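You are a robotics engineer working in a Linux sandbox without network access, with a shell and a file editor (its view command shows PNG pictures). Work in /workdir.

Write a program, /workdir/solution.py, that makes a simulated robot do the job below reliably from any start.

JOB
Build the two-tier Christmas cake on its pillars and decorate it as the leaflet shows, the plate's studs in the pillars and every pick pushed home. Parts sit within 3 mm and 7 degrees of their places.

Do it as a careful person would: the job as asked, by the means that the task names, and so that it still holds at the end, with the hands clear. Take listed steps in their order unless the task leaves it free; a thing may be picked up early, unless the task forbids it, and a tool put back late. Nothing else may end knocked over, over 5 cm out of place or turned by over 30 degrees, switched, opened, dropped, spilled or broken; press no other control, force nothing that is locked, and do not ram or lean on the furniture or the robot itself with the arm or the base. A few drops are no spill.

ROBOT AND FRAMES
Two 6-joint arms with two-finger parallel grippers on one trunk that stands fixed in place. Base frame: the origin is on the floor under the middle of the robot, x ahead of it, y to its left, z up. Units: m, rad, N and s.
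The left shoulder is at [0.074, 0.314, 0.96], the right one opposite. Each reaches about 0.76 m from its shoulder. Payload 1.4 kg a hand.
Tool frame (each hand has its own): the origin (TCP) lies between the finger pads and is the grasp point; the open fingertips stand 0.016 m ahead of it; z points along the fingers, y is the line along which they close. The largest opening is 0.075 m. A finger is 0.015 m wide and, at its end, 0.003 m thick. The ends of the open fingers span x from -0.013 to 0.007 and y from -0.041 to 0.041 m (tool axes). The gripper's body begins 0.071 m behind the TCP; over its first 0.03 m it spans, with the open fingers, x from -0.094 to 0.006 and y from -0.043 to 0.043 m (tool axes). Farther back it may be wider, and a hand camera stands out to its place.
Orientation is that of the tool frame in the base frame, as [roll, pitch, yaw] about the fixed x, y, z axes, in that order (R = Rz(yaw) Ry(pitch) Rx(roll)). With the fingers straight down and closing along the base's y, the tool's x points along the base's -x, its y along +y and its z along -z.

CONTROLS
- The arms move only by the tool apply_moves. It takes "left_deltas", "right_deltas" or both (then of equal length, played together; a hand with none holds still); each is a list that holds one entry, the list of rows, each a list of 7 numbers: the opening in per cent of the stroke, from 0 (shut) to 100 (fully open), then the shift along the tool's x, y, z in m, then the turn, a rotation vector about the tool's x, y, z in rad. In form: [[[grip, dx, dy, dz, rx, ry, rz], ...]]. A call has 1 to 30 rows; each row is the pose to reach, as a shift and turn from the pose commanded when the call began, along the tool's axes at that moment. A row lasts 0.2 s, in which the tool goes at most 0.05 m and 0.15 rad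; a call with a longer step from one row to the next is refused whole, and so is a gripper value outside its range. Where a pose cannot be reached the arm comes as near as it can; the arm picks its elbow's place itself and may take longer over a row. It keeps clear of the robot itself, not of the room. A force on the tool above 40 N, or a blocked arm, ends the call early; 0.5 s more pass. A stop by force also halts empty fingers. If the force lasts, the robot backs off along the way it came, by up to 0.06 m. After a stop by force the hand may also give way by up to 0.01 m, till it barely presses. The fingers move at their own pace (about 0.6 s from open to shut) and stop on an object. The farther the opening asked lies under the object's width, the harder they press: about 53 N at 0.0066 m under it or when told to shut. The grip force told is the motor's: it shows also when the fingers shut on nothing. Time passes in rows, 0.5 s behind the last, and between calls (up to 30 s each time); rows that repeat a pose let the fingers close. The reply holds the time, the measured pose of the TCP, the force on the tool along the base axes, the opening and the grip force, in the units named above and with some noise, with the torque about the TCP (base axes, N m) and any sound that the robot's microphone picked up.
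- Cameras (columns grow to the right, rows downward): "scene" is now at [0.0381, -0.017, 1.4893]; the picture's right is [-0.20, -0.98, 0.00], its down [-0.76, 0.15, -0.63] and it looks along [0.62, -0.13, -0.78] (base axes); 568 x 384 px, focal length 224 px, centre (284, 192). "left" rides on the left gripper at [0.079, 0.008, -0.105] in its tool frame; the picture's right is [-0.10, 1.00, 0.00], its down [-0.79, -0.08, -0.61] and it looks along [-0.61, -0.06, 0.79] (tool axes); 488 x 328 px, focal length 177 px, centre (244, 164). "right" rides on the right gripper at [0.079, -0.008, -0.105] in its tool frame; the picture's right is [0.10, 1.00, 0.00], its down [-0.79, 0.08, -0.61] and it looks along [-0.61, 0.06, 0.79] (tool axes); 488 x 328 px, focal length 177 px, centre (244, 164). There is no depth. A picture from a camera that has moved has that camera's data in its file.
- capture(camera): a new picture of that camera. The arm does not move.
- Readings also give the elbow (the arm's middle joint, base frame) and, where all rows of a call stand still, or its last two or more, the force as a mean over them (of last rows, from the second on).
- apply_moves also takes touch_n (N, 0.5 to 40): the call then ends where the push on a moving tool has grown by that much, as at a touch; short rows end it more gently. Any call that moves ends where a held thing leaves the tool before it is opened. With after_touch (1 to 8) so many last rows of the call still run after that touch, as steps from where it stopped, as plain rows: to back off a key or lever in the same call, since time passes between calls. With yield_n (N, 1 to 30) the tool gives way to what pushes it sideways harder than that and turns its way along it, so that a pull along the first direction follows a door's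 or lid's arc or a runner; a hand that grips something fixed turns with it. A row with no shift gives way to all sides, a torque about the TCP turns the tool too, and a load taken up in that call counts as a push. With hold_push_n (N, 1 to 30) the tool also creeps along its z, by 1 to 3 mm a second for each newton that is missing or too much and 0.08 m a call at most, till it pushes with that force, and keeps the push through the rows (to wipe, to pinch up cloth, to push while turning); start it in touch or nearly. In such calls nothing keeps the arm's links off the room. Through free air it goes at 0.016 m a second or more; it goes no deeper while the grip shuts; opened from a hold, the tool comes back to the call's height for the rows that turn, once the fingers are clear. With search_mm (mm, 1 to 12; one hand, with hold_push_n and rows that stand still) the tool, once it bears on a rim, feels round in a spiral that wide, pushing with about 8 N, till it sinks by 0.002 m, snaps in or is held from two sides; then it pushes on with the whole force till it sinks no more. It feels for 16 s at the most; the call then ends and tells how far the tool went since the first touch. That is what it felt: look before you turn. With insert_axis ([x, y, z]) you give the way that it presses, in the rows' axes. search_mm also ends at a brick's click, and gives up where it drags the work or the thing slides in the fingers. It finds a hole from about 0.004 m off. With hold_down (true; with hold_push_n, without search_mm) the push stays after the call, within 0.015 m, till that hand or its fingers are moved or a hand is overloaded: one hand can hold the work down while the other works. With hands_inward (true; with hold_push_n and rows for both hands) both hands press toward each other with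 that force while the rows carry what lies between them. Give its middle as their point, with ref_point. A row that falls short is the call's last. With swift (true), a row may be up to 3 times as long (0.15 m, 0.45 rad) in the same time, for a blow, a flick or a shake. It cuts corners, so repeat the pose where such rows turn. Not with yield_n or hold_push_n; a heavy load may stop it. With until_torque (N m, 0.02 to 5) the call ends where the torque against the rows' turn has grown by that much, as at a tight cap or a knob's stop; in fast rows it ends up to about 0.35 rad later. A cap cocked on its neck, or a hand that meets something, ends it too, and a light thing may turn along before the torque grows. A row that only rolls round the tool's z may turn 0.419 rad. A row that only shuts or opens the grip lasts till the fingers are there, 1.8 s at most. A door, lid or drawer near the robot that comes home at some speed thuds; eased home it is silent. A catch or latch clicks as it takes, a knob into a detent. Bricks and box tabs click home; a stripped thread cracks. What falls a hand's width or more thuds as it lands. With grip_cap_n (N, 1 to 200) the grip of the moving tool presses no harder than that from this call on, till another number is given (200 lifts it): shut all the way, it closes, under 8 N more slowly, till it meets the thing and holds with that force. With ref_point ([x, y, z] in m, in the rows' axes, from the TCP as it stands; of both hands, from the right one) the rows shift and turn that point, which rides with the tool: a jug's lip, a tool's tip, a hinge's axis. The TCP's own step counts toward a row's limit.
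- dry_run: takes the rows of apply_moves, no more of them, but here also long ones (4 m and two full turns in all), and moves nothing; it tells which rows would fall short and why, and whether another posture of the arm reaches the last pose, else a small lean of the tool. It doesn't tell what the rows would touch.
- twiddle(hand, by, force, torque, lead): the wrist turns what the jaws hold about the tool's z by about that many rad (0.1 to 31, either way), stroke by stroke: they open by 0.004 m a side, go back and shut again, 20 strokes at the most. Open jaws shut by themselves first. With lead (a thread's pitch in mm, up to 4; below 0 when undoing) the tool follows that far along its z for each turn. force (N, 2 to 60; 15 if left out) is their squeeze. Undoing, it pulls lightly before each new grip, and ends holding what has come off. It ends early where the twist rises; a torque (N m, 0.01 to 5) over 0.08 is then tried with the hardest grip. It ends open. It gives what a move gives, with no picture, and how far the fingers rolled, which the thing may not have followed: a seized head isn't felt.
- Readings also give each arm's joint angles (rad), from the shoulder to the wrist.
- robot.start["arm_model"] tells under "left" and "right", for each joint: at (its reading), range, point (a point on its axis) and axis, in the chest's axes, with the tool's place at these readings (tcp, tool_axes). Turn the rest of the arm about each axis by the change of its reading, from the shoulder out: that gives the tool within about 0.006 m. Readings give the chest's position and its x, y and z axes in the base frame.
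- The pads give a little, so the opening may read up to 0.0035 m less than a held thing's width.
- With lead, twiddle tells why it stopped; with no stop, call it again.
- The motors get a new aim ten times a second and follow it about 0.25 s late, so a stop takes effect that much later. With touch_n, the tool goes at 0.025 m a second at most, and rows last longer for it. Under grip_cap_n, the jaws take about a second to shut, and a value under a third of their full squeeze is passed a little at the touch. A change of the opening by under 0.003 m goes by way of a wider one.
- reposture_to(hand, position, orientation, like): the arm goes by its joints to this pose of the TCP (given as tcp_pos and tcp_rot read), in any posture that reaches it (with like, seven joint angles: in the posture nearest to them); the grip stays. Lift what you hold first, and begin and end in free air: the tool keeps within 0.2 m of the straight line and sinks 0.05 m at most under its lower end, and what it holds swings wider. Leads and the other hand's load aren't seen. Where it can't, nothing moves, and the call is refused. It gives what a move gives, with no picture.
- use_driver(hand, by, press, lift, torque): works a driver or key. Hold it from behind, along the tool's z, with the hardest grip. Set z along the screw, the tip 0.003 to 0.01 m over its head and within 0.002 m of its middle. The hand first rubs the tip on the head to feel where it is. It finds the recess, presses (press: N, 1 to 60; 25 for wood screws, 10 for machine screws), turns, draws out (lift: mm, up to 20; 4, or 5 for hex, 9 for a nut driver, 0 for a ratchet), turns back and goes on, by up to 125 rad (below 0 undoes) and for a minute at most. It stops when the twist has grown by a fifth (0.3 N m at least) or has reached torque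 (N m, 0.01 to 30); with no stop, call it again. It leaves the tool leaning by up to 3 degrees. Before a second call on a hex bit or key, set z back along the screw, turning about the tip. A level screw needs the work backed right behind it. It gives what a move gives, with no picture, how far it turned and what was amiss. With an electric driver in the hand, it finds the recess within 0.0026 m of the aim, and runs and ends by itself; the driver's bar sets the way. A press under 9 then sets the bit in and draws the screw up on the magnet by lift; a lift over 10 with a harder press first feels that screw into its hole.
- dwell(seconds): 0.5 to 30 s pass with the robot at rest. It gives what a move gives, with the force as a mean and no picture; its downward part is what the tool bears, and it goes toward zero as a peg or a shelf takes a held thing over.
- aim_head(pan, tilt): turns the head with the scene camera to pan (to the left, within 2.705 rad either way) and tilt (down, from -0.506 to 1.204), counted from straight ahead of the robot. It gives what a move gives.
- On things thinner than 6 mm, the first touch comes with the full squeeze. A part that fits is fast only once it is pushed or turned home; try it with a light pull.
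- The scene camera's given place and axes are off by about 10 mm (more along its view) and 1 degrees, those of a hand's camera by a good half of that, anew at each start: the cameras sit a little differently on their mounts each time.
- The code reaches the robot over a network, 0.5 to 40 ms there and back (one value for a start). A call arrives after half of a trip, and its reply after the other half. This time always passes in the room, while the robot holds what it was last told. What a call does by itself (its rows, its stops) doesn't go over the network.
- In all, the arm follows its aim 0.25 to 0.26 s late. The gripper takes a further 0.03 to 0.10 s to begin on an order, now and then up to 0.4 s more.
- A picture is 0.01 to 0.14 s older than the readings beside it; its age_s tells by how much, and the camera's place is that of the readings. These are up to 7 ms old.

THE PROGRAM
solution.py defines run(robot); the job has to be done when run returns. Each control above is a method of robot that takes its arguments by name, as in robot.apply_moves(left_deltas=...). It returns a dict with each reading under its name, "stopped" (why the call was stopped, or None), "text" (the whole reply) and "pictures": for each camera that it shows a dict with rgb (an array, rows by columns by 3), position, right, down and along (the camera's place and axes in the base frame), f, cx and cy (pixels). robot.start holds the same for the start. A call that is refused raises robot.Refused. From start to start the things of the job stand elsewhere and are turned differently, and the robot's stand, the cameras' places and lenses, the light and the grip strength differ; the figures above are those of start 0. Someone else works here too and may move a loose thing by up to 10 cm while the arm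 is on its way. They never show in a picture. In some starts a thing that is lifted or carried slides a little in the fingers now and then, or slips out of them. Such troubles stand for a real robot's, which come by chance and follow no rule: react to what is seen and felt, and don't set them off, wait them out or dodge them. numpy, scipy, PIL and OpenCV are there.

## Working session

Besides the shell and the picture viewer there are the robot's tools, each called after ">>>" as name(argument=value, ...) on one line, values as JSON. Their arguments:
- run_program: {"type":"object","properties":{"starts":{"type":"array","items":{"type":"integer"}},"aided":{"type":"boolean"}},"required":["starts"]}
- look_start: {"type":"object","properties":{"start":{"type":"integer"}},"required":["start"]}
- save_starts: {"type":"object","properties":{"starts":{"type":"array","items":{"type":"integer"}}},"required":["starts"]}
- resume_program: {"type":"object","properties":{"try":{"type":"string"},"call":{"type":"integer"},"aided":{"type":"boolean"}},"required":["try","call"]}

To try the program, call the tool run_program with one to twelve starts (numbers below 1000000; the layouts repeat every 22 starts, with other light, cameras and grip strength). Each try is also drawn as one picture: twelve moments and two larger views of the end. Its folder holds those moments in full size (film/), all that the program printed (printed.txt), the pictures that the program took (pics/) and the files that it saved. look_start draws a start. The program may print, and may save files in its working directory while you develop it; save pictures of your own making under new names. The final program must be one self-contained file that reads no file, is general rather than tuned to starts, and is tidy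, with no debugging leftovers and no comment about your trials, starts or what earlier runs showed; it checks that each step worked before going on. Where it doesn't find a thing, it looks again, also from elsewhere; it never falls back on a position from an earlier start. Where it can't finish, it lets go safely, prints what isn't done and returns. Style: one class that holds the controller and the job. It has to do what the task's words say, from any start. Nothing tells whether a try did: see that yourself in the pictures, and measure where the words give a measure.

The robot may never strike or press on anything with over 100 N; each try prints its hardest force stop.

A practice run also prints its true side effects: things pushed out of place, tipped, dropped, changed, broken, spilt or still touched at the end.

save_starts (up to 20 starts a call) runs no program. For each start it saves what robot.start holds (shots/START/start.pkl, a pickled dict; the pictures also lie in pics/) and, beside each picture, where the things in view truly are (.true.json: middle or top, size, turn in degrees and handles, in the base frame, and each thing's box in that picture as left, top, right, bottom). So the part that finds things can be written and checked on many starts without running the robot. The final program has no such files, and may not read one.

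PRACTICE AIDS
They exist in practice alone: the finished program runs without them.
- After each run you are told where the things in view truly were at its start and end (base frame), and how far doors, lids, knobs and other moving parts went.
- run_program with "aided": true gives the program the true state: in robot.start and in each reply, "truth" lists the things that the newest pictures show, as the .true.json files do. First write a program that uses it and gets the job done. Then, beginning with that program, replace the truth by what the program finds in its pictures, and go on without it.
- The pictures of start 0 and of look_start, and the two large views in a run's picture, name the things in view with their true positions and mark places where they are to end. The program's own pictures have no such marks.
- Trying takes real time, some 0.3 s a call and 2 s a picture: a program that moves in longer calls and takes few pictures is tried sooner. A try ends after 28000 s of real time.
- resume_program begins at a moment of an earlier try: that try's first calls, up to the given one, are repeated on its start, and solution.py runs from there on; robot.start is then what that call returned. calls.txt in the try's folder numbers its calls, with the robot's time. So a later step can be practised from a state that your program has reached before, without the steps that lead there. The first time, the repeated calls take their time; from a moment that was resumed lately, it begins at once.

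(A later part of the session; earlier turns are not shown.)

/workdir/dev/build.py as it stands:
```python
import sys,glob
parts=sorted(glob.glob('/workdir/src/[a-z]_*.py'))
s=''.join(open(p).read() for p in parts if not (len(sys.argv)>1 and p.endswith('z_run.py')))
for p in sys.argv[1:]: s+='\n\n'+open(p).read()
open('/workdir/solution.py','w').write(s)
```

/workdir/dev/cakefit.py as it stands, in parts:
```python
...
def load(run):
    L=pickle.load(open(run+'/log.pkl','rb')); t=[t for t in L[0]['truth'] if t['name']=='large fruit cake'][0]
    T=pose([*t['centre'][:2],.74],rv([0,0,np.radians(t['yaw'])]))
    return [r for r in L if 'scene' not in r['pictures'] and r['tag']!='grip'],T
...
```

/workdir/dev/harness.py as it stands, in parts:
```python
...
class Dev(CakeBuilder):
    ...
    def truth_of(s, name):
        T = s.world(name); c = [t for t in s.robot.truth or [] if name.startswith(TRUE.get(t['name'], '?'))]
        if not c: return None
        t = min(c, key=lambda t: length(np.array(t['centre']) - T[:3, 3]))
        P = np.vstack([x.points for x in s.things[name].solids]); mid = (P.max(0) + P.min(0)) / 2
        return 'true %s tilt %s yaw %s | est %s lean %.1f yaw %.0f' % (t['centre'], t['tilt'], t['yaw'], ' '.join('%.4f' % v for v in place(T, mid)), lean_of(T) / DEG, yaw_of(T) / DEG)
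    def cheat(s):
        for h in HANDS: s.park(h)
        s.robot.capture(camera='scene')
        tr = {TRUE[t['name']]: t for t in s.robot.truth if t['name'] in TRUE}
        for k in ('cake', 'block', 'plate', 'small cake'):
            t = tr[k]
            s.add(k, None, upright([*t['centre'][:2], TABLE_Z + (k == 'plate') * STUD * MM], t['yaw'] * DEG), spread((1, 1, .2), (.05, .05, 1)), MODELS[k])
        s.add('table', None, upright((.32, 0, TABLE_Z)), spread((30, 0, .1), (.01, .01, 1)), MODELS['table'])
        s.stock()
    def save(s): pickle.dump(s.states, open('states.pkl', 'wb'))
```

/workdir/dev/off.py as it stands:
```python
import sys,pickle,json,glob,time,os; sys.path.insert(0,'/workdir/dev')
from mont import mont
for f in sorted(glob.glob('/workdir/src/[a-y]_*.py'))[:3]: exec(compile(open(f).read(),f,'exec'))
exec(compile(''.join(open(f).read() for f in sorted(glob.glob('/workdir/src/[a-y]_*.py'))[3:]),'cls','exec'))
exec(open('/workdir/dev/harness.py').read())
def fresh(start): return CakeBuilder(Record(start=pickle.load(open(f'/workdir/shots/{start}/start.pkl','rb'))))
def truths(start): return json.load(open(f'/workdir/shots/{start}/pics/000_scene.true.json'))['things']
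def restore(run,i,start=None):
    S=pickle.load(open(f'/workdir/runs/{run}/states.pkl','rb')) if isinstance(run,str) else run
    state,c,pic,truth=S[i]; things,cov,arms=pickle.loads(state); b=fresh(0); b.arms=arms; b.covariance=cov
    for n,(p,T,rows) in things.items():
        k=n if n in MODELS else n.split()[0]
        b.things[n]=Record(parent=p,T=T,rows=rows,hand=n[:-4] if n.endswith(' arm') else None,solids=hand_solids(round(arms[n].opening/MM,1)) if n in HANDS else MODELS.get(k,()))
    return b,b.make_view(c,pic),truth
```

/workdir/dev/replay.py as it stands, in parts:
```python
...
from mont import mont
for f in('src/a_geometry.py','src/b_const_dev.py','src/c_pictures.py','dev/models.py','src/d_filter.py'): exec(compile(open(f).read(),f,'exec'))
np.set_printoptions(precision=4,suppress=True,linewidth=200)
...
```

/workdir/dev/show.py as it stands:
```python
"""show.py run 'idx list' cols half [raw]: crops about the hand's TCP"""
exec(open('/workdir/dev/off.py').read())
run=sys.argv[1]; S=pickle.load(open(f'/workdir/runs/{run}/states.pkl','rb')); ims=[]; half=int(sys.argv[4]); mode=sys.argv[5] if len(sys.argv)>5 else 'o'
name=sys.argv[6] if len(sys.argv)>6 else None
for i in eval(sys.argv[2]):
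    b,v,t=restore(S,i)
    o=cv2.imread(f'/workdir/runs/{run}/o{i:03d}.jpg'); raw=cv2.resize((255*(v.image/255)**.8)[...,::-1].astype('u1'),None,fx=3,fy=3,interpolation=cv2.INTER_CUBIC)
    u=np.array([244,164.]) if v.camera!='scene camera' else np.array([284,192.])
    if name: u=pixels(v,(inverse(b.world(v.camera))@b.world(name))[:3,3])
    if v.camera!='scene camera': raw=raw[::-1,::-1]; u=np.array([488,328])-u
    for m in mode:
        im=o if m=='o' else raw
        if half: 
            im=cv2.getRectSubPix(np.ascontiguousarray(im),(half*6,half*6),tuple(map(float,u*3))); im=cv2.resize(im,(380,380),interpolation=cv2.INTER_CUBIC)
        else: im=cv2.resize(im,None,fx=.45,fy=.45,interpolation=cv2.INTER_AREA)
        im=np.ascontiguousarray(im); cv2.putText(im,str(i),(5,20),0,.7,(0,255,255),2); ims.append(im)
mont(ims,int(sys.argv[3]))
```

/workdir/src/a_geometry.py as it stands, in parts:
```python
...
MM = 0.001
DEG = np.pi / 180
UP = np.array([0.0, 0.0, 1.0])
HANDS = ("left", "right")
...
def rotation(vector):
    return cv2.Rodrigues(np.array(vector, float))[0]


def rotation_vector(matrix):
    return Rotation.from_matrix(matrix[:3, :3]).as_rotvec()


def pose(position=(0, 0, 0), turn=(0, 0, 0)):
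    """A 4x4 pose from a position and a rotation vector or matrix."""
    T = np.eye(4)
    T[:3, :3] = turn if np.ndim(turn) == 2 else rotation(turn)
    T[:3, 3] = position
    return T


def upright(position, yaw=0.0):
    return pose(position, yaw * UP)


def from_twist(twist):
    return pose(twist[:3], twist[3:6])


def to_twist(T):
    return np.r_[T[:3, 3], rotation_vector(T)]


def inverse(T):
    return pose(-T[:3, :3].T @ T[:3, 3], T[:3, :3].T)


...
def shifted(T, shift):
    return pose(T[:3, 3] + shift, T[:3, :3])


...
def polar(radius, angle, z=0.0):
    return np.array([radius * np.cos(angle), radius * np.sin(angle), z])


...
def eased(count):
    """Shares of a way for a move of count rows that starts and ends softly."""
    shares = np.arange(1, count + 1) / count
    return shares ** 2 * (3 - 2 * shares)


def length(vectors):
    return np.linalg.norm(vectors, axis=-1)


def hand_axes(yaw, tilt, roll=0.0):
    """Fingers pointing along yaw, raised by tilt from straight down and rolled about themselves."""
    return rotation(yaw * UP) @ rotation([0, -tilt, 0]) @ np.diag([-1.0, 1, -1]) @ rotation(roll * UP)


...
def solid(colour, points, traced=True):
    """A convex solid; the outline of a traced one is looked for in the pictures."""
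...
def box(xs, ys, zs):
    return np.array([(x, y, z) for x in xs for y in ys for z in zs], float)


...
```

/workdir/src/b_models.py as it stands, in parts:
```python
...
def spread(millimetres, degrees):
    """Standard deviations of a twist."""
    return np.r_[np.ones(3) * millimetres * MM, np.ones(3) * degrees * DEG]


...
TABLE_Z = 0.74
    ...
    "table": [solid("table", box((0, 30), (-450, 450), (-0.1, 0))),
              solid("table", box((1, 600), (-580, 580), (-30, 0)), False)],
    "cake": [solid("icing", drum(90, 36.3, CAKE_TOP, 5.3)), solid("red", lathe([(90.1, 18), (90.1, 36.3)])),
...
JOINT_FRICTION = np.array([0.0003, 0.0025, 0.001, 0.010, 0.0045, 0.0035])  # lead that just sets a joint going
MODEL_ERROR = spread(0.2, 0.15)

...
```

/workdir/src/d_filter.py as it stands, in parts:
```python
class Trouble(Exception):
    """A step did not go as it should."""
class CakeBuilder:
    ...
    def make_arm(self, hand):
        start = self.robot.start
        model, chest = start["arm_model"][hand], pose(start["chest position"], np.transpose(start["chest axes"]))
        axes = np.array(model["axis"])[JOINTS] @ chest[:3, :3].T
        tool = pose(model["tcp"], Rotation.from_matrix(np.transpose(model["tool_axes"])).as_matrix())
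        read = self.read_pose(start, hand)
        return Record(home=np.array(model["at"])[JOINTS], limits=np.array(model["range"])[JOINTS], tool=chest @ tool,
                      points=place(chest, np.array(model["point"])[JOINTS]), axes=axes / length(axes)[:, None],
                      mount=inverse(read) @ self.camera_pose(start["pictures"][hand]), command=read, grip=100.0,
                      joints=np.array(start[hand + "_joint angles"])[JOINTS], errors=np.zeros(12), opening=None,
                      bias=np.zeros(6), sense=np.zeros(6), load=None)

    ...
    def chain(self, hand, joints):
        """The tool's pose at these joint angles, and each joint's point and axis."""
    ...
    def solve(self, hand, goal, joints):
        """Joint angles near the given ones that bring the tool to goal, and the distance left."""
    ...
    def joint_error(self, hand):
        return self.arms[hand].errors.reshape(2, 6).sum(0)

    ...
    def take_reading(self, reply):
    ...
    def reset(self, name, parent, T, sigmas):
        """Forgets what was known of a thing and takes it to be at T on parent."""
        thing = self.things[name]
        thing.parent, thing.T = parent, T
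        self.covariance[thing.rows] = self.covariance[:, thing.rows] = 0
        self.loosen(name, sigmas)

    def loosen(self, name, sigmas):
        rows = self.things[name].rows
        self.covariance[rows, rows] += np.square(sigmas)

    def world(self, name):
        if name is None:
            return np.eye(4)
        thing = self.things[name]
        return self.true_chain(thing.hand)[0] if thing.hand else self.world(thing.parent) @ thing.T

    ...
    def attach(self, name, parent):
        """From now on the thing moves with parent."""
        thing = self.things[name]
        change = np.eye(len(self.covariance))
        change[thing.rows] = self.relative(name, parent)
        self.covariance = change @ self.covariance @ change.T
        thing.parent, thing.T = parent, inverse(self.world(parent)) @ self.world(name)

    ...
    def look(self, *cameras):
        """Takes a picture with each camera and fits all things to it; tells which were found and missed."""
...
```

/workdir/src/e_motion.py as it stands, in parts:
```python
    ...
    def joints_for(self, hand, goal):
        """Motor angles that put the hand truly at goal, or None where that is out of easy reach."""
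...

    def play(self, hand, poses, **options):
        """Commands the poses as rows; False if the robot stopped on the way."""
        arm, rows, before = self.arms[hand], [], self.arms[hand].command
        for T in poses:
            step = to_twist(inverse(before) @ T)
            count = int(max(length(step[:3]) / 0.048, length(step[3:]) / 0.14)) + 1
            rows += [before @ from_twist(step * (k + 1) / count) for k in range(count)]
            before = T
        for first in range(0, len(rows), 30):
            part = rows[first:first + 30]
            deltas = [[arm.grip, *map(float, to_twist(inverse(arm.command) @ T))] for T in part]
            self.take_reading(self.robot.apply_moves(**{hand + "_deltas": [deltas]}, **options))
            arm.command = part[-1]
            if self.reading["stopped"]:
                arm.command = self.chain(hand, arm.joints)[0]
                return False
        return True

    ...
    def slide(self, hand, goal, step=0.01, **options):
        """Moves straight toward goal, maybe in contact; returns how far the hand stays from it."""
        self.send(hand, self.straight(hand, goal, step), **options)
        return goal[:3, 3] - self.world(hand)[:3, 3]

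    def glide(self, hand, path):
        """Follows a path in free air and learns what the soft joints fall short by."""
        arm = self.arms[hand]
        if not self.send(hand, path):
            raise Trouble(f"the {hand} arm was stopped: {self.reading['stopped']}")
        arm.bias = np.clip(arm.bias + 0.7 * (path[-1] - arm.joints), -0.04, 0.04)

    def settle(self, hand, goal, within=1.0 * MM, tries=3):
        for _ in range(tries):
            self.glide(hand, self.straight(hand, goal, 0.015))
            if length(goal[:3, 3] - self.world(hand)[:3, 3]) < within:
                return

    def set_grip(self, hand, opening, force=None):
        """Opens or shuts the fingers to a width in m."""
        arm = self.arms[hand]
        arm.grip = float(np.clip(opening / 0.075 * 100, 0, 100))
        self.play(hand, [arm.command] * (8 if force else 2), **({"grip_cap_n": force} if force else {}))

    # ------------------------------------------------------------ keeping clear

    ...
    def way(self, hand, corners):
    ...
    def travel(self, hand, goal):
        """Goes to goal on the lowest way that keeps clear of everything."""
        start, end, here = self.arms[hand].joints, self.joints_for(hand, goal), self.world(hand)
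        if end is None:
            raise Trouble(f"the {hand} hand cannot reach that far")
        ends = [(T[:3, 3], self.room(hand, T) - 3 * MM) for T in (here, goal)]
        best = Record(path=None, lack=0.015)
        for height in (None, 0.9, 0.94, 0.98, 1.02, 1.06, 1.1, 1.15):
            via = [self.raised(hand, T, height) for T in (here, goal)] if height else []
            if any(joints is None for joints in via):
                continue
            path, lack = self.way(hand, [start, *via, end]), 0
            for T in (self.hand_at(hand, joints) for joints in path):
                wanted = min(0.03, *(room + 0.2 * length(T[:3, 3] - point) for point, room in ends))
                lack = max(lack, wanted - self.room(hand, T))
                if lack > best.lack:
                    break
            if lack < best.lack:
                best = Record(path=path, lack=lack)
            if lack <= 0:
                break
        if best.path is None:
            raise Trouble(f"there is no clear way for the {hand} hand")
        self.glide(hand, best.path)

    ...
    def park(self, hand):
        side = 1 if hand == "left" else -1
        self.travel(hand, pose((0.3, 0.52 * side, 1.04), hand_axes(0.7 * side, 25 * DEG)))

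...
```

```bash
cd /workdir && cut -c1-150 runs/014_start5/printed.txt | head -22; python3 dev/show.py 014_start5 '[1,3,4,11,12,13]' 2 0 o
```

```text
  #0 c4 scene cake:164/0.96/0.8 block:94/0.85/2.6 plate:79/0.77/1.3 smallcake:42/0.93/0.3 tree:18/0.94/1.9 snowflake:19/0.79/1.9 holly1:21/0.19/0.9! h
table [320.0 0.0 740.0] 0.0
  #1 c7 left left:116/0.99/2.1 cake:160/0.79/0.9 plate:95/0.79/1.2 smallcake:59/0.90/1.7
table [320.0 0.0 740.0] 0.0
  #2 c10 right right:131/0.95/2.2 smallcake:85/0.88/0.6
  #3 c12 right right:100/0.96/0.4 smallcake:147/0.86/2.0
  #4 c13 left left:116/0.81/0.2 cake:158/0.81/0.9 plate:95/0.80/0.7 smallcake:58/0.88/1.0
true [0.627, -0.3, 0.77] tilt 0 yaw -74.0 | est 0.6271 -0.2993 0.7703 lean 0.0 yaw -74 [-3.5, -0.4, -0.1]
lag [-6.6 0.0 -1.9] [4.1, -0.5, -0.7]
  #5 c15 left left:116/0.84/0.4 cake:158/0.82/1.6 plate:95/0.80/0.6 smallcake:59/0.90/2.0
  #6 c16 right right:101/0.96/0.4 smallcake:179/0.86/1.0
  #7 c17 scene cake:100/0.63/0.4 block:94/0.06/0.2! plate:78/0.56/0.6 smallcake:19/0.68/0.6 tree:20/0.00/0.0! snowflake:18/0.00/0.0! holly1:21/0.00/0.
[0.6 -0.3 0.7] true [0.614, -0.298, 0.77] tilt 0 yaw -74.0 | est 0.6141 -0.2973 0.7702 lean 0.1 yaw 0
table [320.0 0.0 740.0] 0.0
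lag [-10.5 -1.1 -7.7] [-0.4, -0.9, 1.1]
  #8 c19 left left:116/0.93/0.4 cake:158/0.83/1.6 plate:78/0.83/1.0 smallcake:59/0.90/4.3
  #9 c20 right right:112/1.00/0.3 smallcake:195/0.48/1.2
  #10 c21 scene cake:101/0.64/0.3 block:93/0.06/0.2! plate:78/0.76/0.4 smallcake:20/0.85/0.9 tree:20/0.00/0.0! snowflake:18/0.00/0.0! holly1:21/0.00/0
[0.6 -0.3 0.7] true [0.579, -0.293, 0.769] tilt 1 yaw -73.0 | est 0.5787 -0.2922 0.7702 lean 0.1 yaw -0
table [320.0 0.0 740.0] 0.0
lag [-16.3 0.3 -11.1] [2.1, 1.1, 3.3]
  #11 c23 left left:116/0.86/0.5 cake:158/0.85/1.8 plate:34/0.83/0.7 smallcake:81/0.17/0.5!
```

View /tmp/z.png

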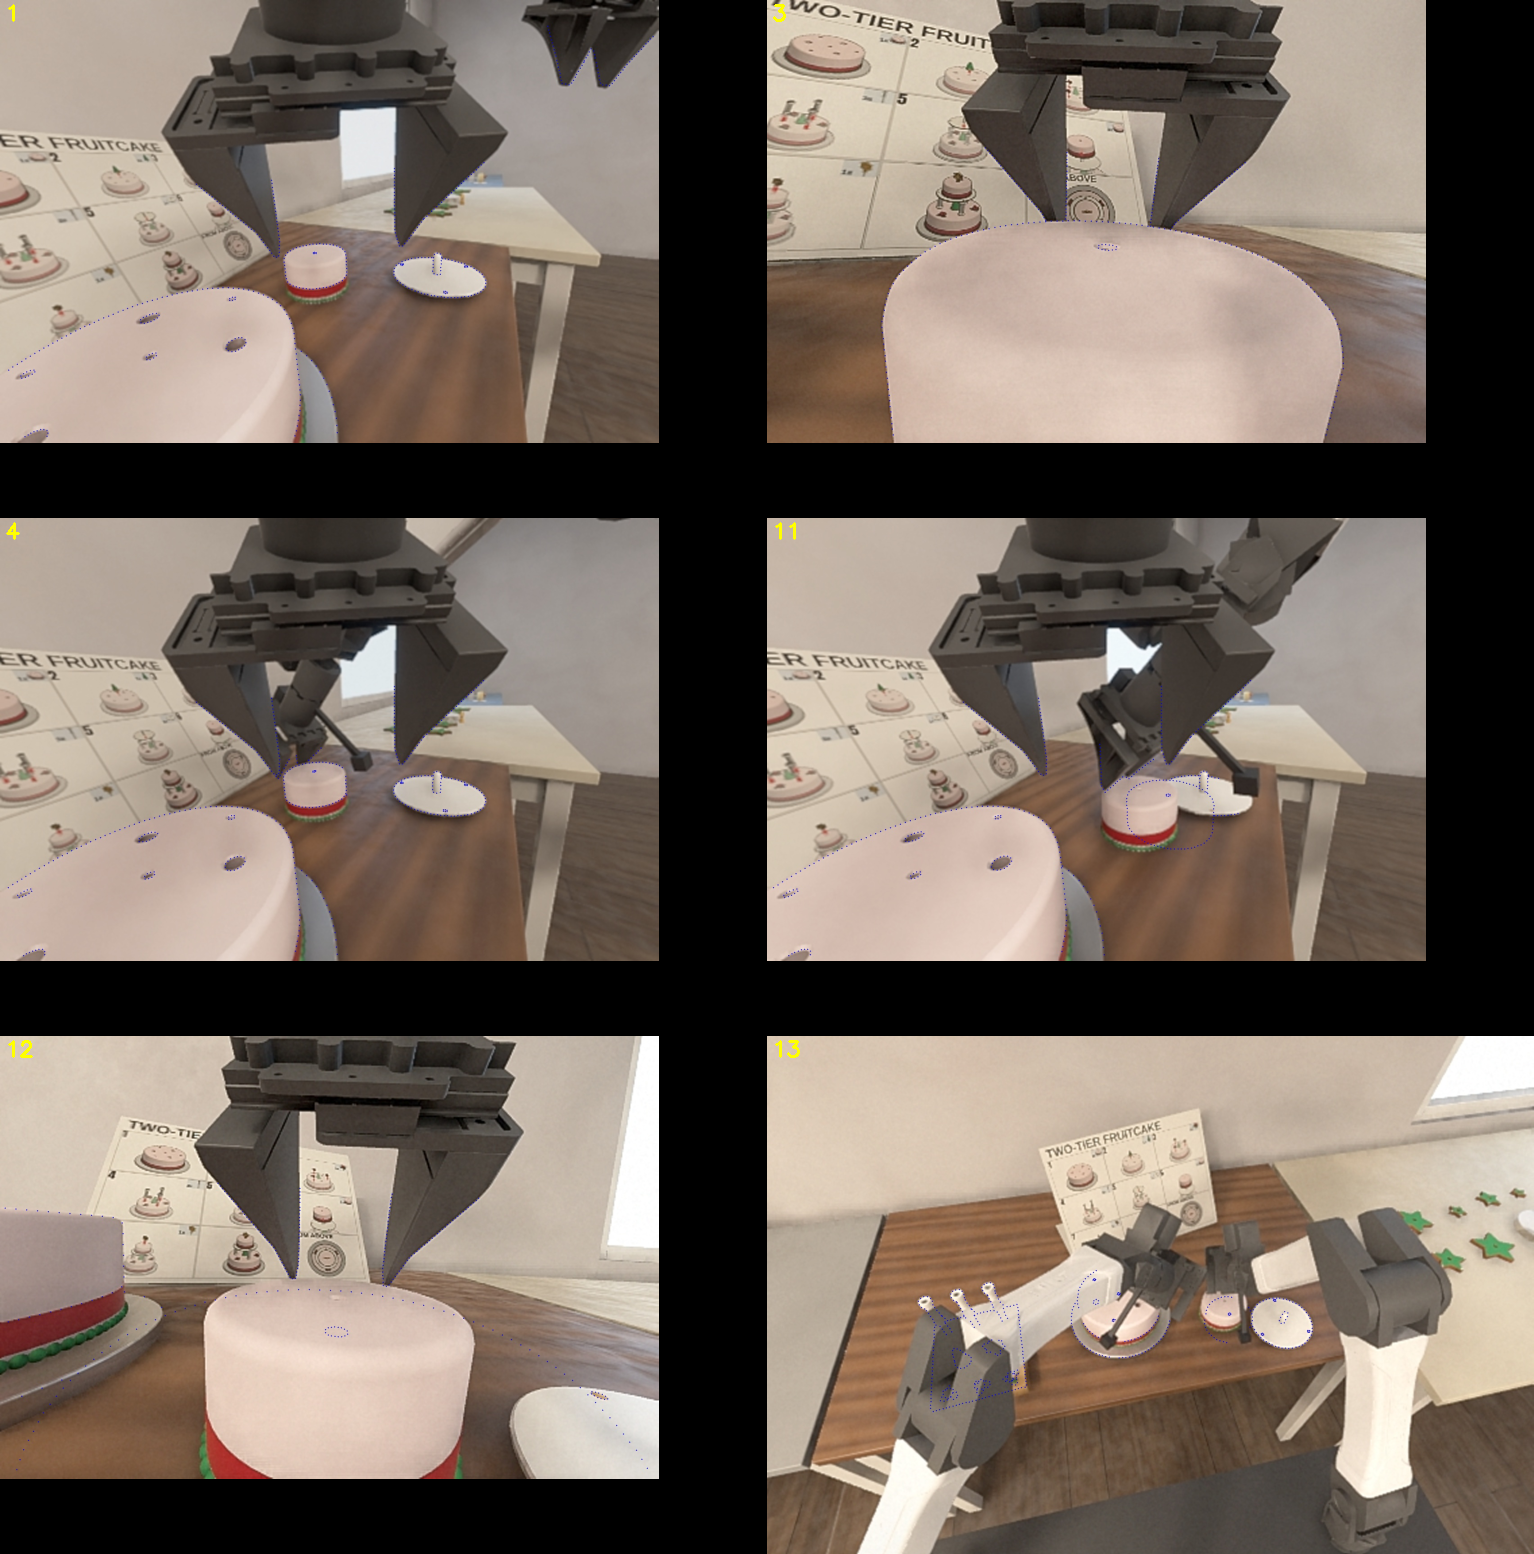

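```bash
cd /workdir && cat > /tmp/t3.py <<'E'
def run(robot):
    b = Dev(robot); log = []
    def rec(h):
        a = b.arms[h]; T, P, A = b.chain(h, a.joints); J = np.vstack([np.cross(A, T[:3, 3] - P).T, A.T])
        w = np.r_[b.reading[h + '_force'], b.reading[h + '_moment']]
        log.append((b.solve(h, a.command, a.joints)[0] - a.joints, J.T @ w, w, T))
    try:
        b.cheat(); h = 'right'; b.set_grip(h, 0.0)
        for yaw, tilt in ((0, 45), (40, 50), (-30, 20)):
            T = pose((.48, -.24, .78), hand_axes(yaw * DEG, tilt * DEG))
            b.travel(h, shifted(T, .03 * UP)); b.settle(h, T); rec(h)
            for d in ((0, 0, -.025), (0, 0, -.03), (0, 0, -.035), (0, 0, -.04), (0, .01, -.04), (0, -.01, -.04), (-.01, 0, -.04), (0, 0, -.03)):
                b.play(h, [shifted(T, d)] * 5); rec(h); print(d, log[-1][0] * 1e3, log[-1][2], (b.chain(h, b.arms[h].joints)[0] - T)[:3, 3] * 1e3)
            b.slide(h, shifted(T, .03 * UP))
    finally:
        pickle.dump(log, open('k.pkl', 'wb'))
E
python3 dev/build.py dev/harness.py /tmp/t3.py
```

```text
(no output)
```

>>> run_program(starts=[5], aided=true)

```text
start 5: the program ran to its end; ended at 92 s after 42 calls; force stops 5, the hardest at 48 N; side effects: none; picture: runs/015_start5/film.png
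truly, at the start (base frame, m): large fruit cake middle [0.564, -0.054, 0.783], turned -108.0 degrees; cake pillar middle [0.577, 0.324, 0.817], turned -85.0 degrees; holly pick middle [0.431, 0.306, 0.773], turned -85.0 degrees; cake pillar middle [0.582, 0.264, 0.817], turned -85.0 degrees; holly pick middle [0.435, 0.248, 0.773], turned -45.0 degrees; cake pillar middle [0.587, 0.204, 0.817], turned -85.0 degrees; holly pick middle [0.438, 0.189, 0.773], turned -5.0 degrees; sugar fir tree middle [0.498, 0.287, 0.792], turned -85.0 degrees; separator plate middle [0.463, -0.41, 0.763], turned -98.0 degrees; small fruit cake middle [0.627, -0.3, 0.77], turned -74.0 degrees; snowflake topper middle [0.504, 0.217, 0.789], turned -85.0 degrees; pillar block middle [0.512, 0.258, 0.758], turned -85.0 degrees
truly, at the end (base frame, m): large fruit cake middle [0.564, -0.054, 0.783], turned -108.0 degrees; cake pillar middle [0.577, 0.324, 0.817], turned -85.0 degrees; holly pick middle [0.431, 0.306, 0.773], turned -85.0 degrees; cake pillar middle [0.582, 0.264, 0.817], turned -85.0 degrees; holly pick middle [0.435, 0.248, 0.773], turned -45.0 degrees; cake pillar middle [0.587, 0.204, 0.817], turned -85.0 degrees; holly pick middle [0.438, 0.189, 0.773], turned -5.0 degrees; sugar fir tree middle [0.498, 0.287, 0.792], turned -85.0 degrees; separator plate middle [0.463, -0.41, 0.763], turned -98.0 degrees; small fruit cake middle [0.627, -0.3, 0.77], turned -74.0 degrees; snowflake topper middle [0.504, 0.217, 0.789], turned -85.0 degrees; two-tier fruitcake leaflet middle [0.872, -0.15, 0.873], turned -76.0 degrees; pillar block middle [0.512, 0.258, 0.758], turned -85.0 degrees
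 [0.0 0.0 0.0 0.0 0.0 0.0] [-2.9 0.5 3.3 0.0 0.0 -0.0] [-0.2 -0.6 -28.7]
   [call 13 stopped: stopped in row 4 (right hand): the force on the tool passed its limit at 40 N (the readings are from after the stop); the commanded pose is now the measured one]
(0, 0.01, -0.04) [0.0 0.0 0.0 0.0 0.0 0.0] [-2.0 0.2 3.3 0.0 0.1 -0.0] [-2.4 2.2 -28.8]
   [call 14 stopped: stopped in row 3 (right hand): the force on the tool passed its limit at 48 N (the readings are from after the stop); the commanded pose is now the measured one]
(0, -0.01, -0.04) [0.0 0.0 0.0 0.0 0.0 0.0] [-2.2 0.3 3.5 -0.0 0.1 0.0] [-3.0 -1.2 -28.6]
(-0.01, 0, -0.04) [-0.2 23.5 -12.2 23.0 -10.5 1.4] [-8.4 -1.3 15.8 -0.0 0.1 0.0] [-5.5 -0.9 -30.3]
(0, 0, -0.03) [-3.9 11.8 -14.7 7.9 -15.7 -2.1] [0.3 0.3 -1.0 0.0 0.0 -0.0] [-2.1 -1.2 -27.7]
(0, 0, -0.025) [-0.1 22.2 -15.2 -12.2 -3.2 3.1] [1.0 0.3 1.4 -0.0 0.1 0.0] [-4.0 -0.5 -21.6]
(0, 0, -0.03) [-0.1 25.6 -17.7 -14.4 -4.6 3.0] [-0.3 0.7 0.1 0.0 0.1 0.0] [-4.7 -0.7 -26.1]
(0, 0, -0.035) [3.2 25.5 -19.6 -14.3 11.6 1.7] [-6.9 -1.9 9.9 0.0 0.0 -0.0] [-5.9 0.5 -30.7]
(0, 0, -0.04) [11.0 32.8 -18.9 -19.7 34.0 -7.4] [-20.0 -10.0 27.8 -0.0 0.1 0.0] [-5.7 1.0 -32.1]
   [call 25 stopped: stopped in row 2 (right hand): the force on the tool passed its limit at 40 N (the readings are from after the stop); the commanded pose is now the measured one]
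(0, 0.01, -0.04) [0.0 0.0 0.0 0.0 0.0 0.0] [-3.6 -1.5 4.9 -0.0 -0.0 -0.0] [-4.0 1.2 -30.0]
(0, -0.01, -0.04) [5.8 13.2 -5.8 -0.4 71.8 -29.8] [-16.7 -7.5 24.9 0.0 -0.0 -0.0] [-3.2 -0.5 -32.2]
(-0.01, 0, -0.04) [10.2 7.6 -0.1 26.1 36.0 -3.0] [-9.2 -8.8 18.3 0.1 0.0 0.1] [-4.4 1.3 -32.0]
(0, 0, -0.03) [5.8 -3.0 -6.0 11.9 21.2 -2.7] [-6.5 -2.9 7.1 0.0 -0.0 0.0] [-1.4 0.9 -30.1]
(0, 0, -0.025) [-2.5 -1.9 8.1 -27.5 -2.0 -2.8] [-2.0 -0.2 3.0 0.0 0.0 -0.0] [-3.8 0.2 -24.7]
(0, 0, -0.03) [-3.0 6.9 9.7 -40.4 -2.6 -1.5] [-3.8 -0.8 12.1 0.0 0.1 -0.0] [-4.5 0.1 -26.2]
(0, 0, -0.035) [-2.4 18.2 8.4 -49.0 -2.2 2.1] [-3.4 0.0 24.3 0.1 0.1 -0.1] [-4.7 -0.2 -27.2]
(0, 0, -0.04) [-0.8 25.1 8.5 -59.9 -2.2 3.8] [-5.9 0.1 30.5 0.1 0.1 -0.1] [-5.7 -1.1 -29.8]
(0, 0.01, -0.04) [0.5 27.3 3.7 -56.8 -35.2 25.4] [-7.5 -1.6 30.4 0.0 0.0 -0.0] [-5.8 1.8 -29.3]
(0, -0.01, -0.04) [-7.4 26.7 12.5 -62.4 18.9 -7.3] [-5.7 2.8 29.8 -0.0 0.1 -0.1] [-5.0 -4.1 -28.5]
(-0.01, 0, -0.04) [-3.3 23.9 11.0 -23.6 -8.5 16.0] [-5.0 -0.1 29.6 -0.0 0.1 -0.0] [-6.5 0.0 -28.8]
(0, 0, -0.03) [-2.9 8.7 4.9 -32.9 -9.5 11.6] [-5.1 -0.3 14.3 0.0 0.0 0.0] [-4.3 -1.5 -26.2]
```

```bash
cd /workdir && python3 - <<'E'
import pickle,numpy as np
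np.set_printoptions(precision=3,suppress=True,linewidth=200)
L=pickle.load(open('runs/015_start5/k.pkl','rb'))
e=np.array([l[0] for l in L]); t=np.array([l[1] for l in L])
for j in range(6):
    p=np.polyfit(e[:,j],-t[:,j],1); print(j,p,'res',np.std(np.polyval(p,e[:,j])+t[:,j]).round(3),'range',e[:,j].min().round(3),e[:,j].max().round(3))
E
```

```text
0 [213.081   0.196] res 0.418 range -0.007 0.011
1 [205.681   1.175] res 2.934 range -0.007 0.033
2 [122.73   0.95] res 1.321 range -0.02 0.012
3 [13.675  0.013] res 0.235 range -0.062 0.026
4 [13.207  0.041] res 0.165 range -0.035 0.072
5 [10.328 -0.008] res 0.075 range -0.03 0.025
```

```bash
cd /workdir && cat > /tmp/t3.py <<'E'
def run(robot):
    b = Dev(robot)
    b.travel('left', pose((.36, -.2, .95), hand_axes(-70 * DEG, 80 * DEG, 90 * DEG))) if b.park('right') is None else 0
    for x in (.29, .31, .33, .36):
        for y in (-.12, -.17, -.22, -.27, -.32):
            s = ''
            for yaw in (-50, -60, -70, -80, -90, -100):
                T = pose((x, y, .765), hand_axes(yaw * DEG, 90 * DEG, 90 * DEG))
                t = robot.dry_run(left_deltas=[[[100, *map(float, to_twist(inverse(b.arms['left'].command) @ T))]]])['text']
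                s += '  ' + ('ok ' if 'every row' in t else 'bod' if 'body' in t else 'far') + ('+' if b.joints_for('left', T) is not None else '-')
            print(x, y, s)
E
python3 dev/build.py dev/harness.py /tmp/t3.py
```

```text
(no output)
```

>>> run_program(starts=[5], aided=true)

```text
start 5: the program ran to its end; ended at 16 s after 123 calls; force stops 0; side effects: none; picture: runs/016_start5/film.png
truly, at the start (base frame, m): large fruit cake middle [0.564, -0.054, 0.783], turned -108.0 degrees; cake pillar middle [0.577, 0.324, 0.817], turned -85.0 degrees; holly pick middle [0.431, 0.306, 0.773], turned -85.0 degrees; cake pillar middle [0.582, 0.264, 0.817], turned -85.0 degrees; holly pick middle [0.435, 0.248, 0.773], turned -45.0 degrees; cake pillar middle [0.587, 0.204, 0.817], turned -85.0 degrees; holly pick middle [0.438, 0.189, 0.773], turned -5.0 degrees; sugar fir tree middle [0.498, 0.287, 0.792], turned -85.0 degrees; separator plate middle [0.463, -0.41, 0.763], turned -98.0 degrees; small fruit cake middle [0.627, -0.3, 0.77], turned -74.0 degrees; snowflake topper middle [0.504, 0.217, 0.789], turned -85.0 degrees; pillar block middle [0.512, 0.258, 0.758], turned -85.0 degrees
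truly, at the end (base frame, m): large fruit cake middle [0.564, -0.054, 0.783], turned -108.0 degrees; cake pillar middle [0.577, 0.324, 0.817], turned -85.0 degrees; holly pick middle [0.431, 0.306, 0.773], turned -85.0 degrees; cake pillar middle [0.582, 0.264, 0.817], turned -85.0 degrees; holly pick middle [0.435, 0.248, 0.773], turned -45.0 degrees; cake pillar middle [0.587, 0.204, 0.817], turned -85.0 degrees; holly pick middle [0.438, 0.189, 0.773], turned -5.0 degrees; sugar fir tree middle [0.498, 0.287, 0.792], turned -85.0 degrees; separator plate middle [0.463, -0.41, 0.763], turned -98.0 degrees; small fruit cake middle [0.627, -0.3, 0.77], turned -74.0 degrees; snowflake topper middle [0.504, 0.217, 0.789], turned -85.0 degrees
0.29 -0.12   bod-  bod-  bod-  bod-  far-  far-
0.29 -0.17   bod-  bod-  bod-  bod-  far-  far-
0.29 -0.22   bod-  bod-  bod-  bod-  far-  far-
0.29 -0.27   bod+  bod+  bod+  bod+  ok +  ok +
0.29 -0.32   bod+  bod+  bod+  bod+  ok +  ok +
0.31 -0.12   bod-  bod-  bod-  far-  far-  far-
0.31 -0.17   bod-  bod-  bod-  far-  far-  far-
0.31 -0.22   bod+  bod-  bod-  bod-  far-  ok -
0.31 -0.27   bod+  bod+  bod+  bod+  ok +  ok +
0.31 -0.32   bod+  bod+  bod+  ok +  ok +  ok +
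0.33 -0.12   bod-  bod-  bod-  far-  far-  far-
0.33 -0.17   bod-  bod-  bod-  far-  far-  far-
0.33 -0.22   bod+  bod-  bod-  far-  ok -  ok +
0.33 -0.27   bod+  bod+  bod+  ok +  ok +  ok +
0.33 -0.32   bod+  bod+  bod+  ok +  ok +  ok +
0.36 -0.12   bod-  far-  far-  far-  far-  far-
0.36 -0.17   bod-  far-  far-  far-  far-  far-
0.36 -0.22   bod+  bod+  ok -  ok -  ok +  ok +
0.36 -0.27   bod+  ok +  ok +  ok +  ok +  ok +
0.36 -0.32   bod+  bod+  ok +  ok +  ok +  ok +
```

```bash
cd /workdir && python3 - <<'E'
p='src/e_motion.py'; s=open(p).read()
a=s.index("    def play(self"); b=s.index("    # ------------------------------------------------------------ keeping clear")
s=s[:a]+'''    def play(self, tracks, **options):
        """Commands each hand's list of poses as rows; False if the robot stopped on the way."""
        rows, before = [], [self.arms[hand].command for hand in tracks]
        for poses in zip(*tracks.values()):
            steps = np.array([to_twist(inverse(A) @ B) for A, B in zip(before, poses)])
            count = int(max(length(steps[:, :3]).max() / 0.048, length(steps[:, 3:]).max() / 0.14)) + 1
            rows += [[A @ from_twist(step * (k + 1) / count) for A, step in zip(before, steps)] for k in range(count)]
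            before = poses
        for first in range(0, len(rows), 30):
            deltas = {}
            for hand, poses in zip(tracks, zip(*rows[first:first + 30])):
                arm = self.arms[hand]
                deltas[hand + "_deltas"] = [[[arm.grip, *to_twist(inverse(arm.command) @ T).tolist()] for T in poses]]
                arm.command = poses[-1]
            self.take_reading(self.robot.apply_moves(**deltas, **options))
            if self.reading["stopped"]:
                for hand in tracks:
                    self.arms[hand].command = self.chain(hand, self.arms[hand].joints)[0]
                return False
        return True

    def commands(self, hand, path):
        """Poses that lead the soft joints along path, against their sag, their friction and the hand's push."""
        arm, poses = self.arms[hand], []
        old_lead = self.solve(hand, arm.command, arm.joints)[0] - arm.joints
        shares = np.r_[eased(6), np.ones(len(path))]
        for joints, step, share in zip(path, np.diff([arm.joints, *path], axis=0), shares):
            T, points, axes = self.chain(hand, joints)
            arm.sense = np.clip(arm.sense + step / 0.001, -1, 1)
            lead = arm.bias + arm.sense * JOINT_FRICTION + np.cross(axes, T[:3, 3] - points) @ arm.push / JOINT_STIFFNESS
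            poses.append(self.chain(hand, joints + share * lead + (1 - share) * old_lead)[0])
        return poses + poses[-1:] * 3

    def follow(self, paths, learn=0.7):
        """Takes the motors along their paths and learns a share of what they fall short by."""
        if not self.play({hand: self.commands(hand, path) for hand, path in paths.items()}):
            raise Trouble(f"the robot was stopped: {self.reading['stopped']}")
        for hand, path in paths.items():
            arm = self.arms[hand]
            arm.bias = np.clip(arm.bias + learn * (path[-1] - arm.joints), -MOST_BIAS, MOST_BIAS)

    def track(self, hand, poses):
        """Motor angles that take the hand truly through poses."""
        path, near = [], self.arms[hand].joints
        for T in poses:
            near, miss = self.solve(hand, T @ inverse(self.things[hand].T), near)
            if miss > 3 * MM:
                raise Trouble(f"the {hand} hand cannot reach that far")
            path.append(near - self.joint_error(hand))
        return path

    def slide(self, hand, goal, step=0.015, learn=0.7):
        """Moves straight to goal; returns how far the hand stays from it."""
        self.follow({hand: self.track(hand, between(self.world(hand), goal, step))}, learn)
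        return goal[:3, 3] - self.world(hand)[:3, 3]

    def set_grip(self, hand, opening, force=None):
        """Opens or shuts the fingers to a width in m."""
        arm = self.arms[hand]
        arm.grip = float(np.clip(opening / 0.075 * 100, 0, 100))
        self.play({hand: [arm.command] * (8 if force else 2)}, **({"grip_cap_n": force} if force else {}))

'''+s[b:]
s=s.replace("self.glide(hand, best.path)","self.follow({hand: best.path})")
open(p,'w').write(s)
p='src/a_geometry.py'; s=open(p).read()
s=s.replace('''def length(vectors):''','''def between(start, goal, step):
    """Poses along the straight way from start to goal, about a step apart."""
    shift, turn = goal[:3, 3] - start[:3, 3], rotation_vector(inverse(start) @ goal)
    count = 8 + int(max(length(shift), 0.3 * length(turn)) / step)
    return [shifted(start, share * shift) @ pose(turn=share * turn) for share in eased(count)]


def length(vectors):''')
open(p,'w').write(s)
p='src/b_models.py'; s=open(p).read()
s=s.replace("MODEL_ERROR =","JOINT_STIFFNESS = np.array([200, 200, 200, 13, 13, 11])\nMOST_BIAS = np.array([0.02, 0.04, 0.04, 0.08, 0.04, 0.04])\nMODEL_ERROR =")
open(p,'w').write(s)
p='src/d_filter.py'; s=open(p).read()
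s=s.replace("load=None)","push=np.zeros(3), load=None)")
open(p,'w').write(s)
p='dev/harness.py'; s=open(p).read()
s=s.replace("upright((.32, 0, TABLE_Z))","upright((.36, 0, TABLE_Z))")
s=s.replace('''    def save(s):''','''    def felt(s, h):
        a = s.arms[h]; return (s.solve(h, a.command, a.joints)[0] - a.joints) * 1e3
    def save(s):''')
open(p,'w').write(s)
p='src/b_models.py'; s=open(p).read()
s=s.replace('solid("table", box((1, 600), (-580, 580), (-30, 0)), False)','solid("side", box((1, 600), (-580, 580), (-30, -0.2)), False)')
open(p,'w').write(s)
E
cat > /tmp/t2.py <<'E'
def run(robot):
    b = Dev(robot); b.verbose = False
    try:
        b.cheat()
        n = 'small cake'
        goal = np.array([.45, -.24, TABLE_Z])
        c = b.world(n)[:3, 3]; d = c - goal; yaw = np.arctan2(d[1], d[0])
        def hook(c, out, up):
            axes = hand_axes(yaw, 42 * DEG)
            return pose(c + polar(.0415 + out, yaw, .059 + up) - axes @ [.007, 0, -.012], axes)
        b.set_grip('right', .05)
        b.travel('right', hook(c, .008, .04)); b.look('right')
        c = b.world(n)[:3, 3]
        b.slide('right', hook(c, .008, 0)); b.look('right'); print(b.truth_of(n), b.reading['right_force'], b.felt('right'))
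        b.attach(n, 'right'); b.things[n].T = inverse(hook(c, 0, 0)) @ pose(c)
        for share in (.05, .2, .4, .6, .8, 1):
            p = c + share * (goal - c); b.arms['right'].push = polar(-1.5, yaw)
            print('lag', b.slide('right', hook(p, 0, 0), .006) * 1e3, b.reading['right_force'], b.felt('right'))
            b.loosen(n, spread(4, 2)); b.look('right'); print(p * 1e3, b.truth_of(n), b.notes)
        b.attach(n, None); b.arms['right'].push = np.zeros(3); b.arms['right'].bias[3] = 0
        b.slide('right', hook(goal, .012, 0)); b.slide('right', hook(goal, .012, .05))
        b.reset(n, None, pose([*b.world(n)[:2, 3], TABLE_Z]), spread((4, 4, .3), (.2, .2, .1))); b.look('right')
        for h in HANDS: b.set_grip(h, 0.002)
        C = upright(b.world(n)[:3, 3], -22 * DEG); grasp = {}
        for h, side in zip(HANDS, (1, -1)):
            axes = rotation([0, -52 * DEG, 0]) @ hand_axes(0, 0) @ rotation([-side * 11 * DEG, 0, 0])
            if axes[1, 2] * side > 0: axes = rotation([0, -52 * DEG, 0]) @ hand_axes(0, 0) @ rotation([side * 11 * DEG, 0, 0])
            grasp[h] = pose([0, side * .050, .040] - axes @ [0, -side * .0062, 0], axes)
            print(h, axes[:, 2] * 10, b.joints_for(h, C @ grasp[h]))
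        for h, side in (('right', -1), ('left', 1)):
            b.travel(h, C @ shifted(grasp[h], [0, side * .015, .05])); b.look(h)
        C = upright(b.world(n)[:3, 3], -22 * DEG)
        def both(C, gap, force, weight=0, learn=.7):
            tr = {}
            for h, side in zip(HANDS, (1, -1)):
                b.arms[h].push = C[:3, :3] @ [0, -side * force, weight / 2]
                tr[h] = (b.world(h), C @ shifted(grasp[h], [0, side * gap, 0]))
            steps = {h: max(length((A - B)[:3, 3]), .3 * length(rotation_vector(inverse(A) @ B))) + 1e-6 for h, (A, B) in tr.items()}
            count = int(max(steps.values()) / .008) + .5
            b.follow({h: b.track(h, between(*tr[h], steps[h] / count)) for h in HANDS}, learn * np.array([1, 1, 1, 1, force == 0, force == 0]))
            b.loosen(n, spread(2, 2)); b.look('left', 'right')
            print('---', C[:3, 3] * 1e3, gap, force, b.truth_of(n), b.notes)
            for h in HANDS: print('   ', h, (tr[h][1] - b.world(h))[:3, 3] * 1e3, b.reading[h + '_force'], b.felt(h))
        both(C, .01, 0); both(C, .004, 0); both(C, 0, 2, learn=0); both(C, 0, 5, learn=0)
        b.attach(n, 'left')
        both(shifted(C, .01 * UP), 0, 5, 1.5); both(shifted(C, .02 * UP), 0, 5, 1.5); both(shifted(C, .06 * UP), 0, 5, 1.5); both(shifted(C, .12 * UP), 0, 5, 1.5)
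        b.look('scene')
        both(shifted(C, .02 * UP), 0, 5, 1.5); both(C, 0, 5, 0, 0); both(C, .01, 0, 0, 0)
    finally:
        b.save()
E
python3 dev/build.py dev/harness.py /tmp/t2.py
```

```text
(no output)
```

>>> run_program(starts=[5], aided=true)

```text
start 5: the program ran to its end; ended at 113 s after 65 calls; force stops 0; side effects: tc upper is still touched; picture: runs/017_start5/film.png
truly, at the start (base frame, m): large fruit cake middle [0.564, -0.054, 0.783], turned -108.0 degrees; cake pillar middle [0.577, 0.324, 0.817], turned -85.0 degrees; holly pick middle [0.431, 0.306, 0.773], turned -85.0 degrees; cake pillar middle [0.582, 0.264, 0.817], turned -85.0 degrees; holly pick middle [0.435, 0.248, 0.773], turned -45.0 degrees; cake pillar middle [0.587, 0.204, 0.817], turned -85.0 degrees; holly pick middle [0.438, 0.189, 0.773], turned -5.0 degrees; sugar fir tree middle [0.498, 0.287, 0.792], turned -85.0 degrees; separator plate middle [0.463, -0.41, 0.763], turned -98.0 degrees; small fruit cake middle [0.627, -0.3, 0.77], turned -74.0 degrees; snowflake topper middle [0.504, 0.217, 0.789], turned -85.0 degrees; pillar block middle [0.512, 0.258, 0.758], turned -85.0 degrees
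truly, at the end (base frame, m): large fruit cake middle [0.564, -0.054, 0.783], turned -108.0 degrees; cake pillar middle [0.577, 0.324, 0.817], turned -85.0 degrees; holly pick middle [0.431, 0.306, 0.773], turned -85.0 degrees; cake pillar middle [0.582, 0.264, 0.817], turned -85.0 degrees; cake pillar middle [0.587, 0.204, 0.817], turned -85.0 degrees; sugar fir tree middle [0.498, 0.287, 0.792], turned -85.0 degrees; separator plate middle [0.463, -0.41, 0.763], turned -98.0 degrees; small fruit cake middle [0.504, -0.207, 0.764], turned -69.0 degrees; snowflake topper middle [0.504, 0.217, 0.789], turned -85.0 degrees; two-tier fruitcake leaflet middle [0.872, -0.15, 0.873], turned -76.0 degrees
    right [-2.1 -4.9 -1.0] [-2.3, -2.7, -0.5] [3.0 -2.2 -1.7 -20.9 -44.0 11.2]
--- [458.8 -240.6 750.1] 0 5 true [0.457, -0.241, 0.775] tilt 2 yaw -71.0 | est 0.4617 -0.2451 0.7798 lean 3.9 yaw 5  right:80/0.67/0.6 cake:86/0.95/2.2 plate:203/0.87/0.8 smallcake:142/0.24/3.5!
    left [4.9 6.4 2.6] [4.6, -0.5, -2.9] [5.1 -6.6 -13.4 -10.3 -38.3 19.5]
    right [0.0 -5.3 1.1] [0.3, -1.8, -4.1] [2.3 -5.9 -1.2 -43.4 -38.4 9.7]
--- [458.8 -240.6 760.1] 0 5 true [0.457, -0.24, 0.781] tilt 1 yaw -70.0 | est 0.4628 -0.2446 0.7881 lean 2.1 yaw 9  right:83/0.67/0.4 cake:89/0.90/1.8 plate:203/0.92/1.1 smallcake:132/0.11/2.3!
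    left [3.8 4.8 0.5] [1.7, 4.0, -3.9] [3.9 -10.2 -4.7 -26.6 -29.3 17.0]
    right [-0.3 -5.0 0.9] [0.2, -2.2, -4.2] [1.9 -9.9 -1.9 -36.4 -30.3 11.9]
--- [458.8 -240.6 800.1] 0 5 true [0.455, -0.24, 0.813] tilt 2 yaw -69.0 | est 0.4621 -0.2433 0.8186 lean 2.8 yaw 9  right:96/0.83/0.4 cake:101/0.82/0.8 plate:212/0.98/1.9 smallcake:149/0.15/1.3!
    left [5.6 1.6 2.2] [2.6, 0.5, -3.8] [2.7 -5.8 -13.3 -26.2 -26.4 10.0]
    right [-0.3 -4.7 -1.2] [-1.4, -2.0, -3.3] [4.0 -5.2 -4.0 -34.0 -23.4 13.4]
--- [458.8 -240.6 860.1] 0 5 true [0.496, -0.212, 0.77] tilt 0 yaw -71.0 | est 0.4617 -0.2551 0.8872 lean 4.9 yaw 7  right:60/0.75/0.9 cake:160/0.79/2.6 plate:120/0.74/1.8 smallcake:155/0.19/1.1!
    left [4.2 13.1 -4.2] [0.6, -0.8, -1.0] [4.2 -12.9 8.5 1.1 6.7 9.0]
    right [-7.5 -14.4 -8.9] [0.1, 0.5, -0.3] [0.5 -2.3 -4.8 12.3 3.0 3.2]
--- [458.8 -240.6 760.1] 0 5 true [0.497, -0.213, 0.769] tilt 0 yaw -70.0 | est 0.4609 -0.2606 0.8045 lean 6.6 yaw 8  right:35/0.24/0.2! cake:185/0.59/2.0 plate:189/0.86/1.1 smallcake:116/0.07/2.6!
    left [5.6 18.1 -19.9] [0.1, -0.2, 2.1] [-1.5 11.0 -6.9 8.8 5.0 8.9]
    right [-3.3 -11.7 -4.0] [0.0, 0.2, 1.4] [3.3 2.7 -3.9 -1.9 10.8 -1.6]
--- [458.8 -240.6 740.1] 0 5 true [0.5, -0.216, 0.764] tilt 0 yaw -70.0 | est 0.4689 -0.2655 0.7893 lean 8.2 yaw 7  right:48/0.27/0.2! cake:176/0.63/1.4 plate:196/0.83/2.7 smallcake:110/0.32/3.5!
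    left [-2.3 22.9 -24.1] [-1.3, 2.5, 8.2] [0.1 18.2 1.2 106.4 5.6 -3.0]
    right [1.7 -11.5 1.5] [-0.8, -0.9, 1.8] [-3.0 -0.6 0.4 -3.7 2.1 -5.2]
--- [458.8 -240.6 740.1] 0.01 0 true [0.504, -0.207, 0.764] tilt 5 yaw -69.0 | est 0.4811 -0.2494 0.7761 lean 10.2 yaw 9  right:125/0.42/0.5 cake:100/0.56/1.2 plate:177/0.84/1.9 smallcake:113/0.42/3.6
    left [-9.7 16.1 -23.7] [-0.2, -3.0, 9.3] [-7.2 16.9 0.1 153.3 37.3 -16.6]
    right [8.7 0.8 8.0] [0.4, -0.8, -0.4] [-1.7 -4.8 -4.2 2.4 5.4 -8.2]
```

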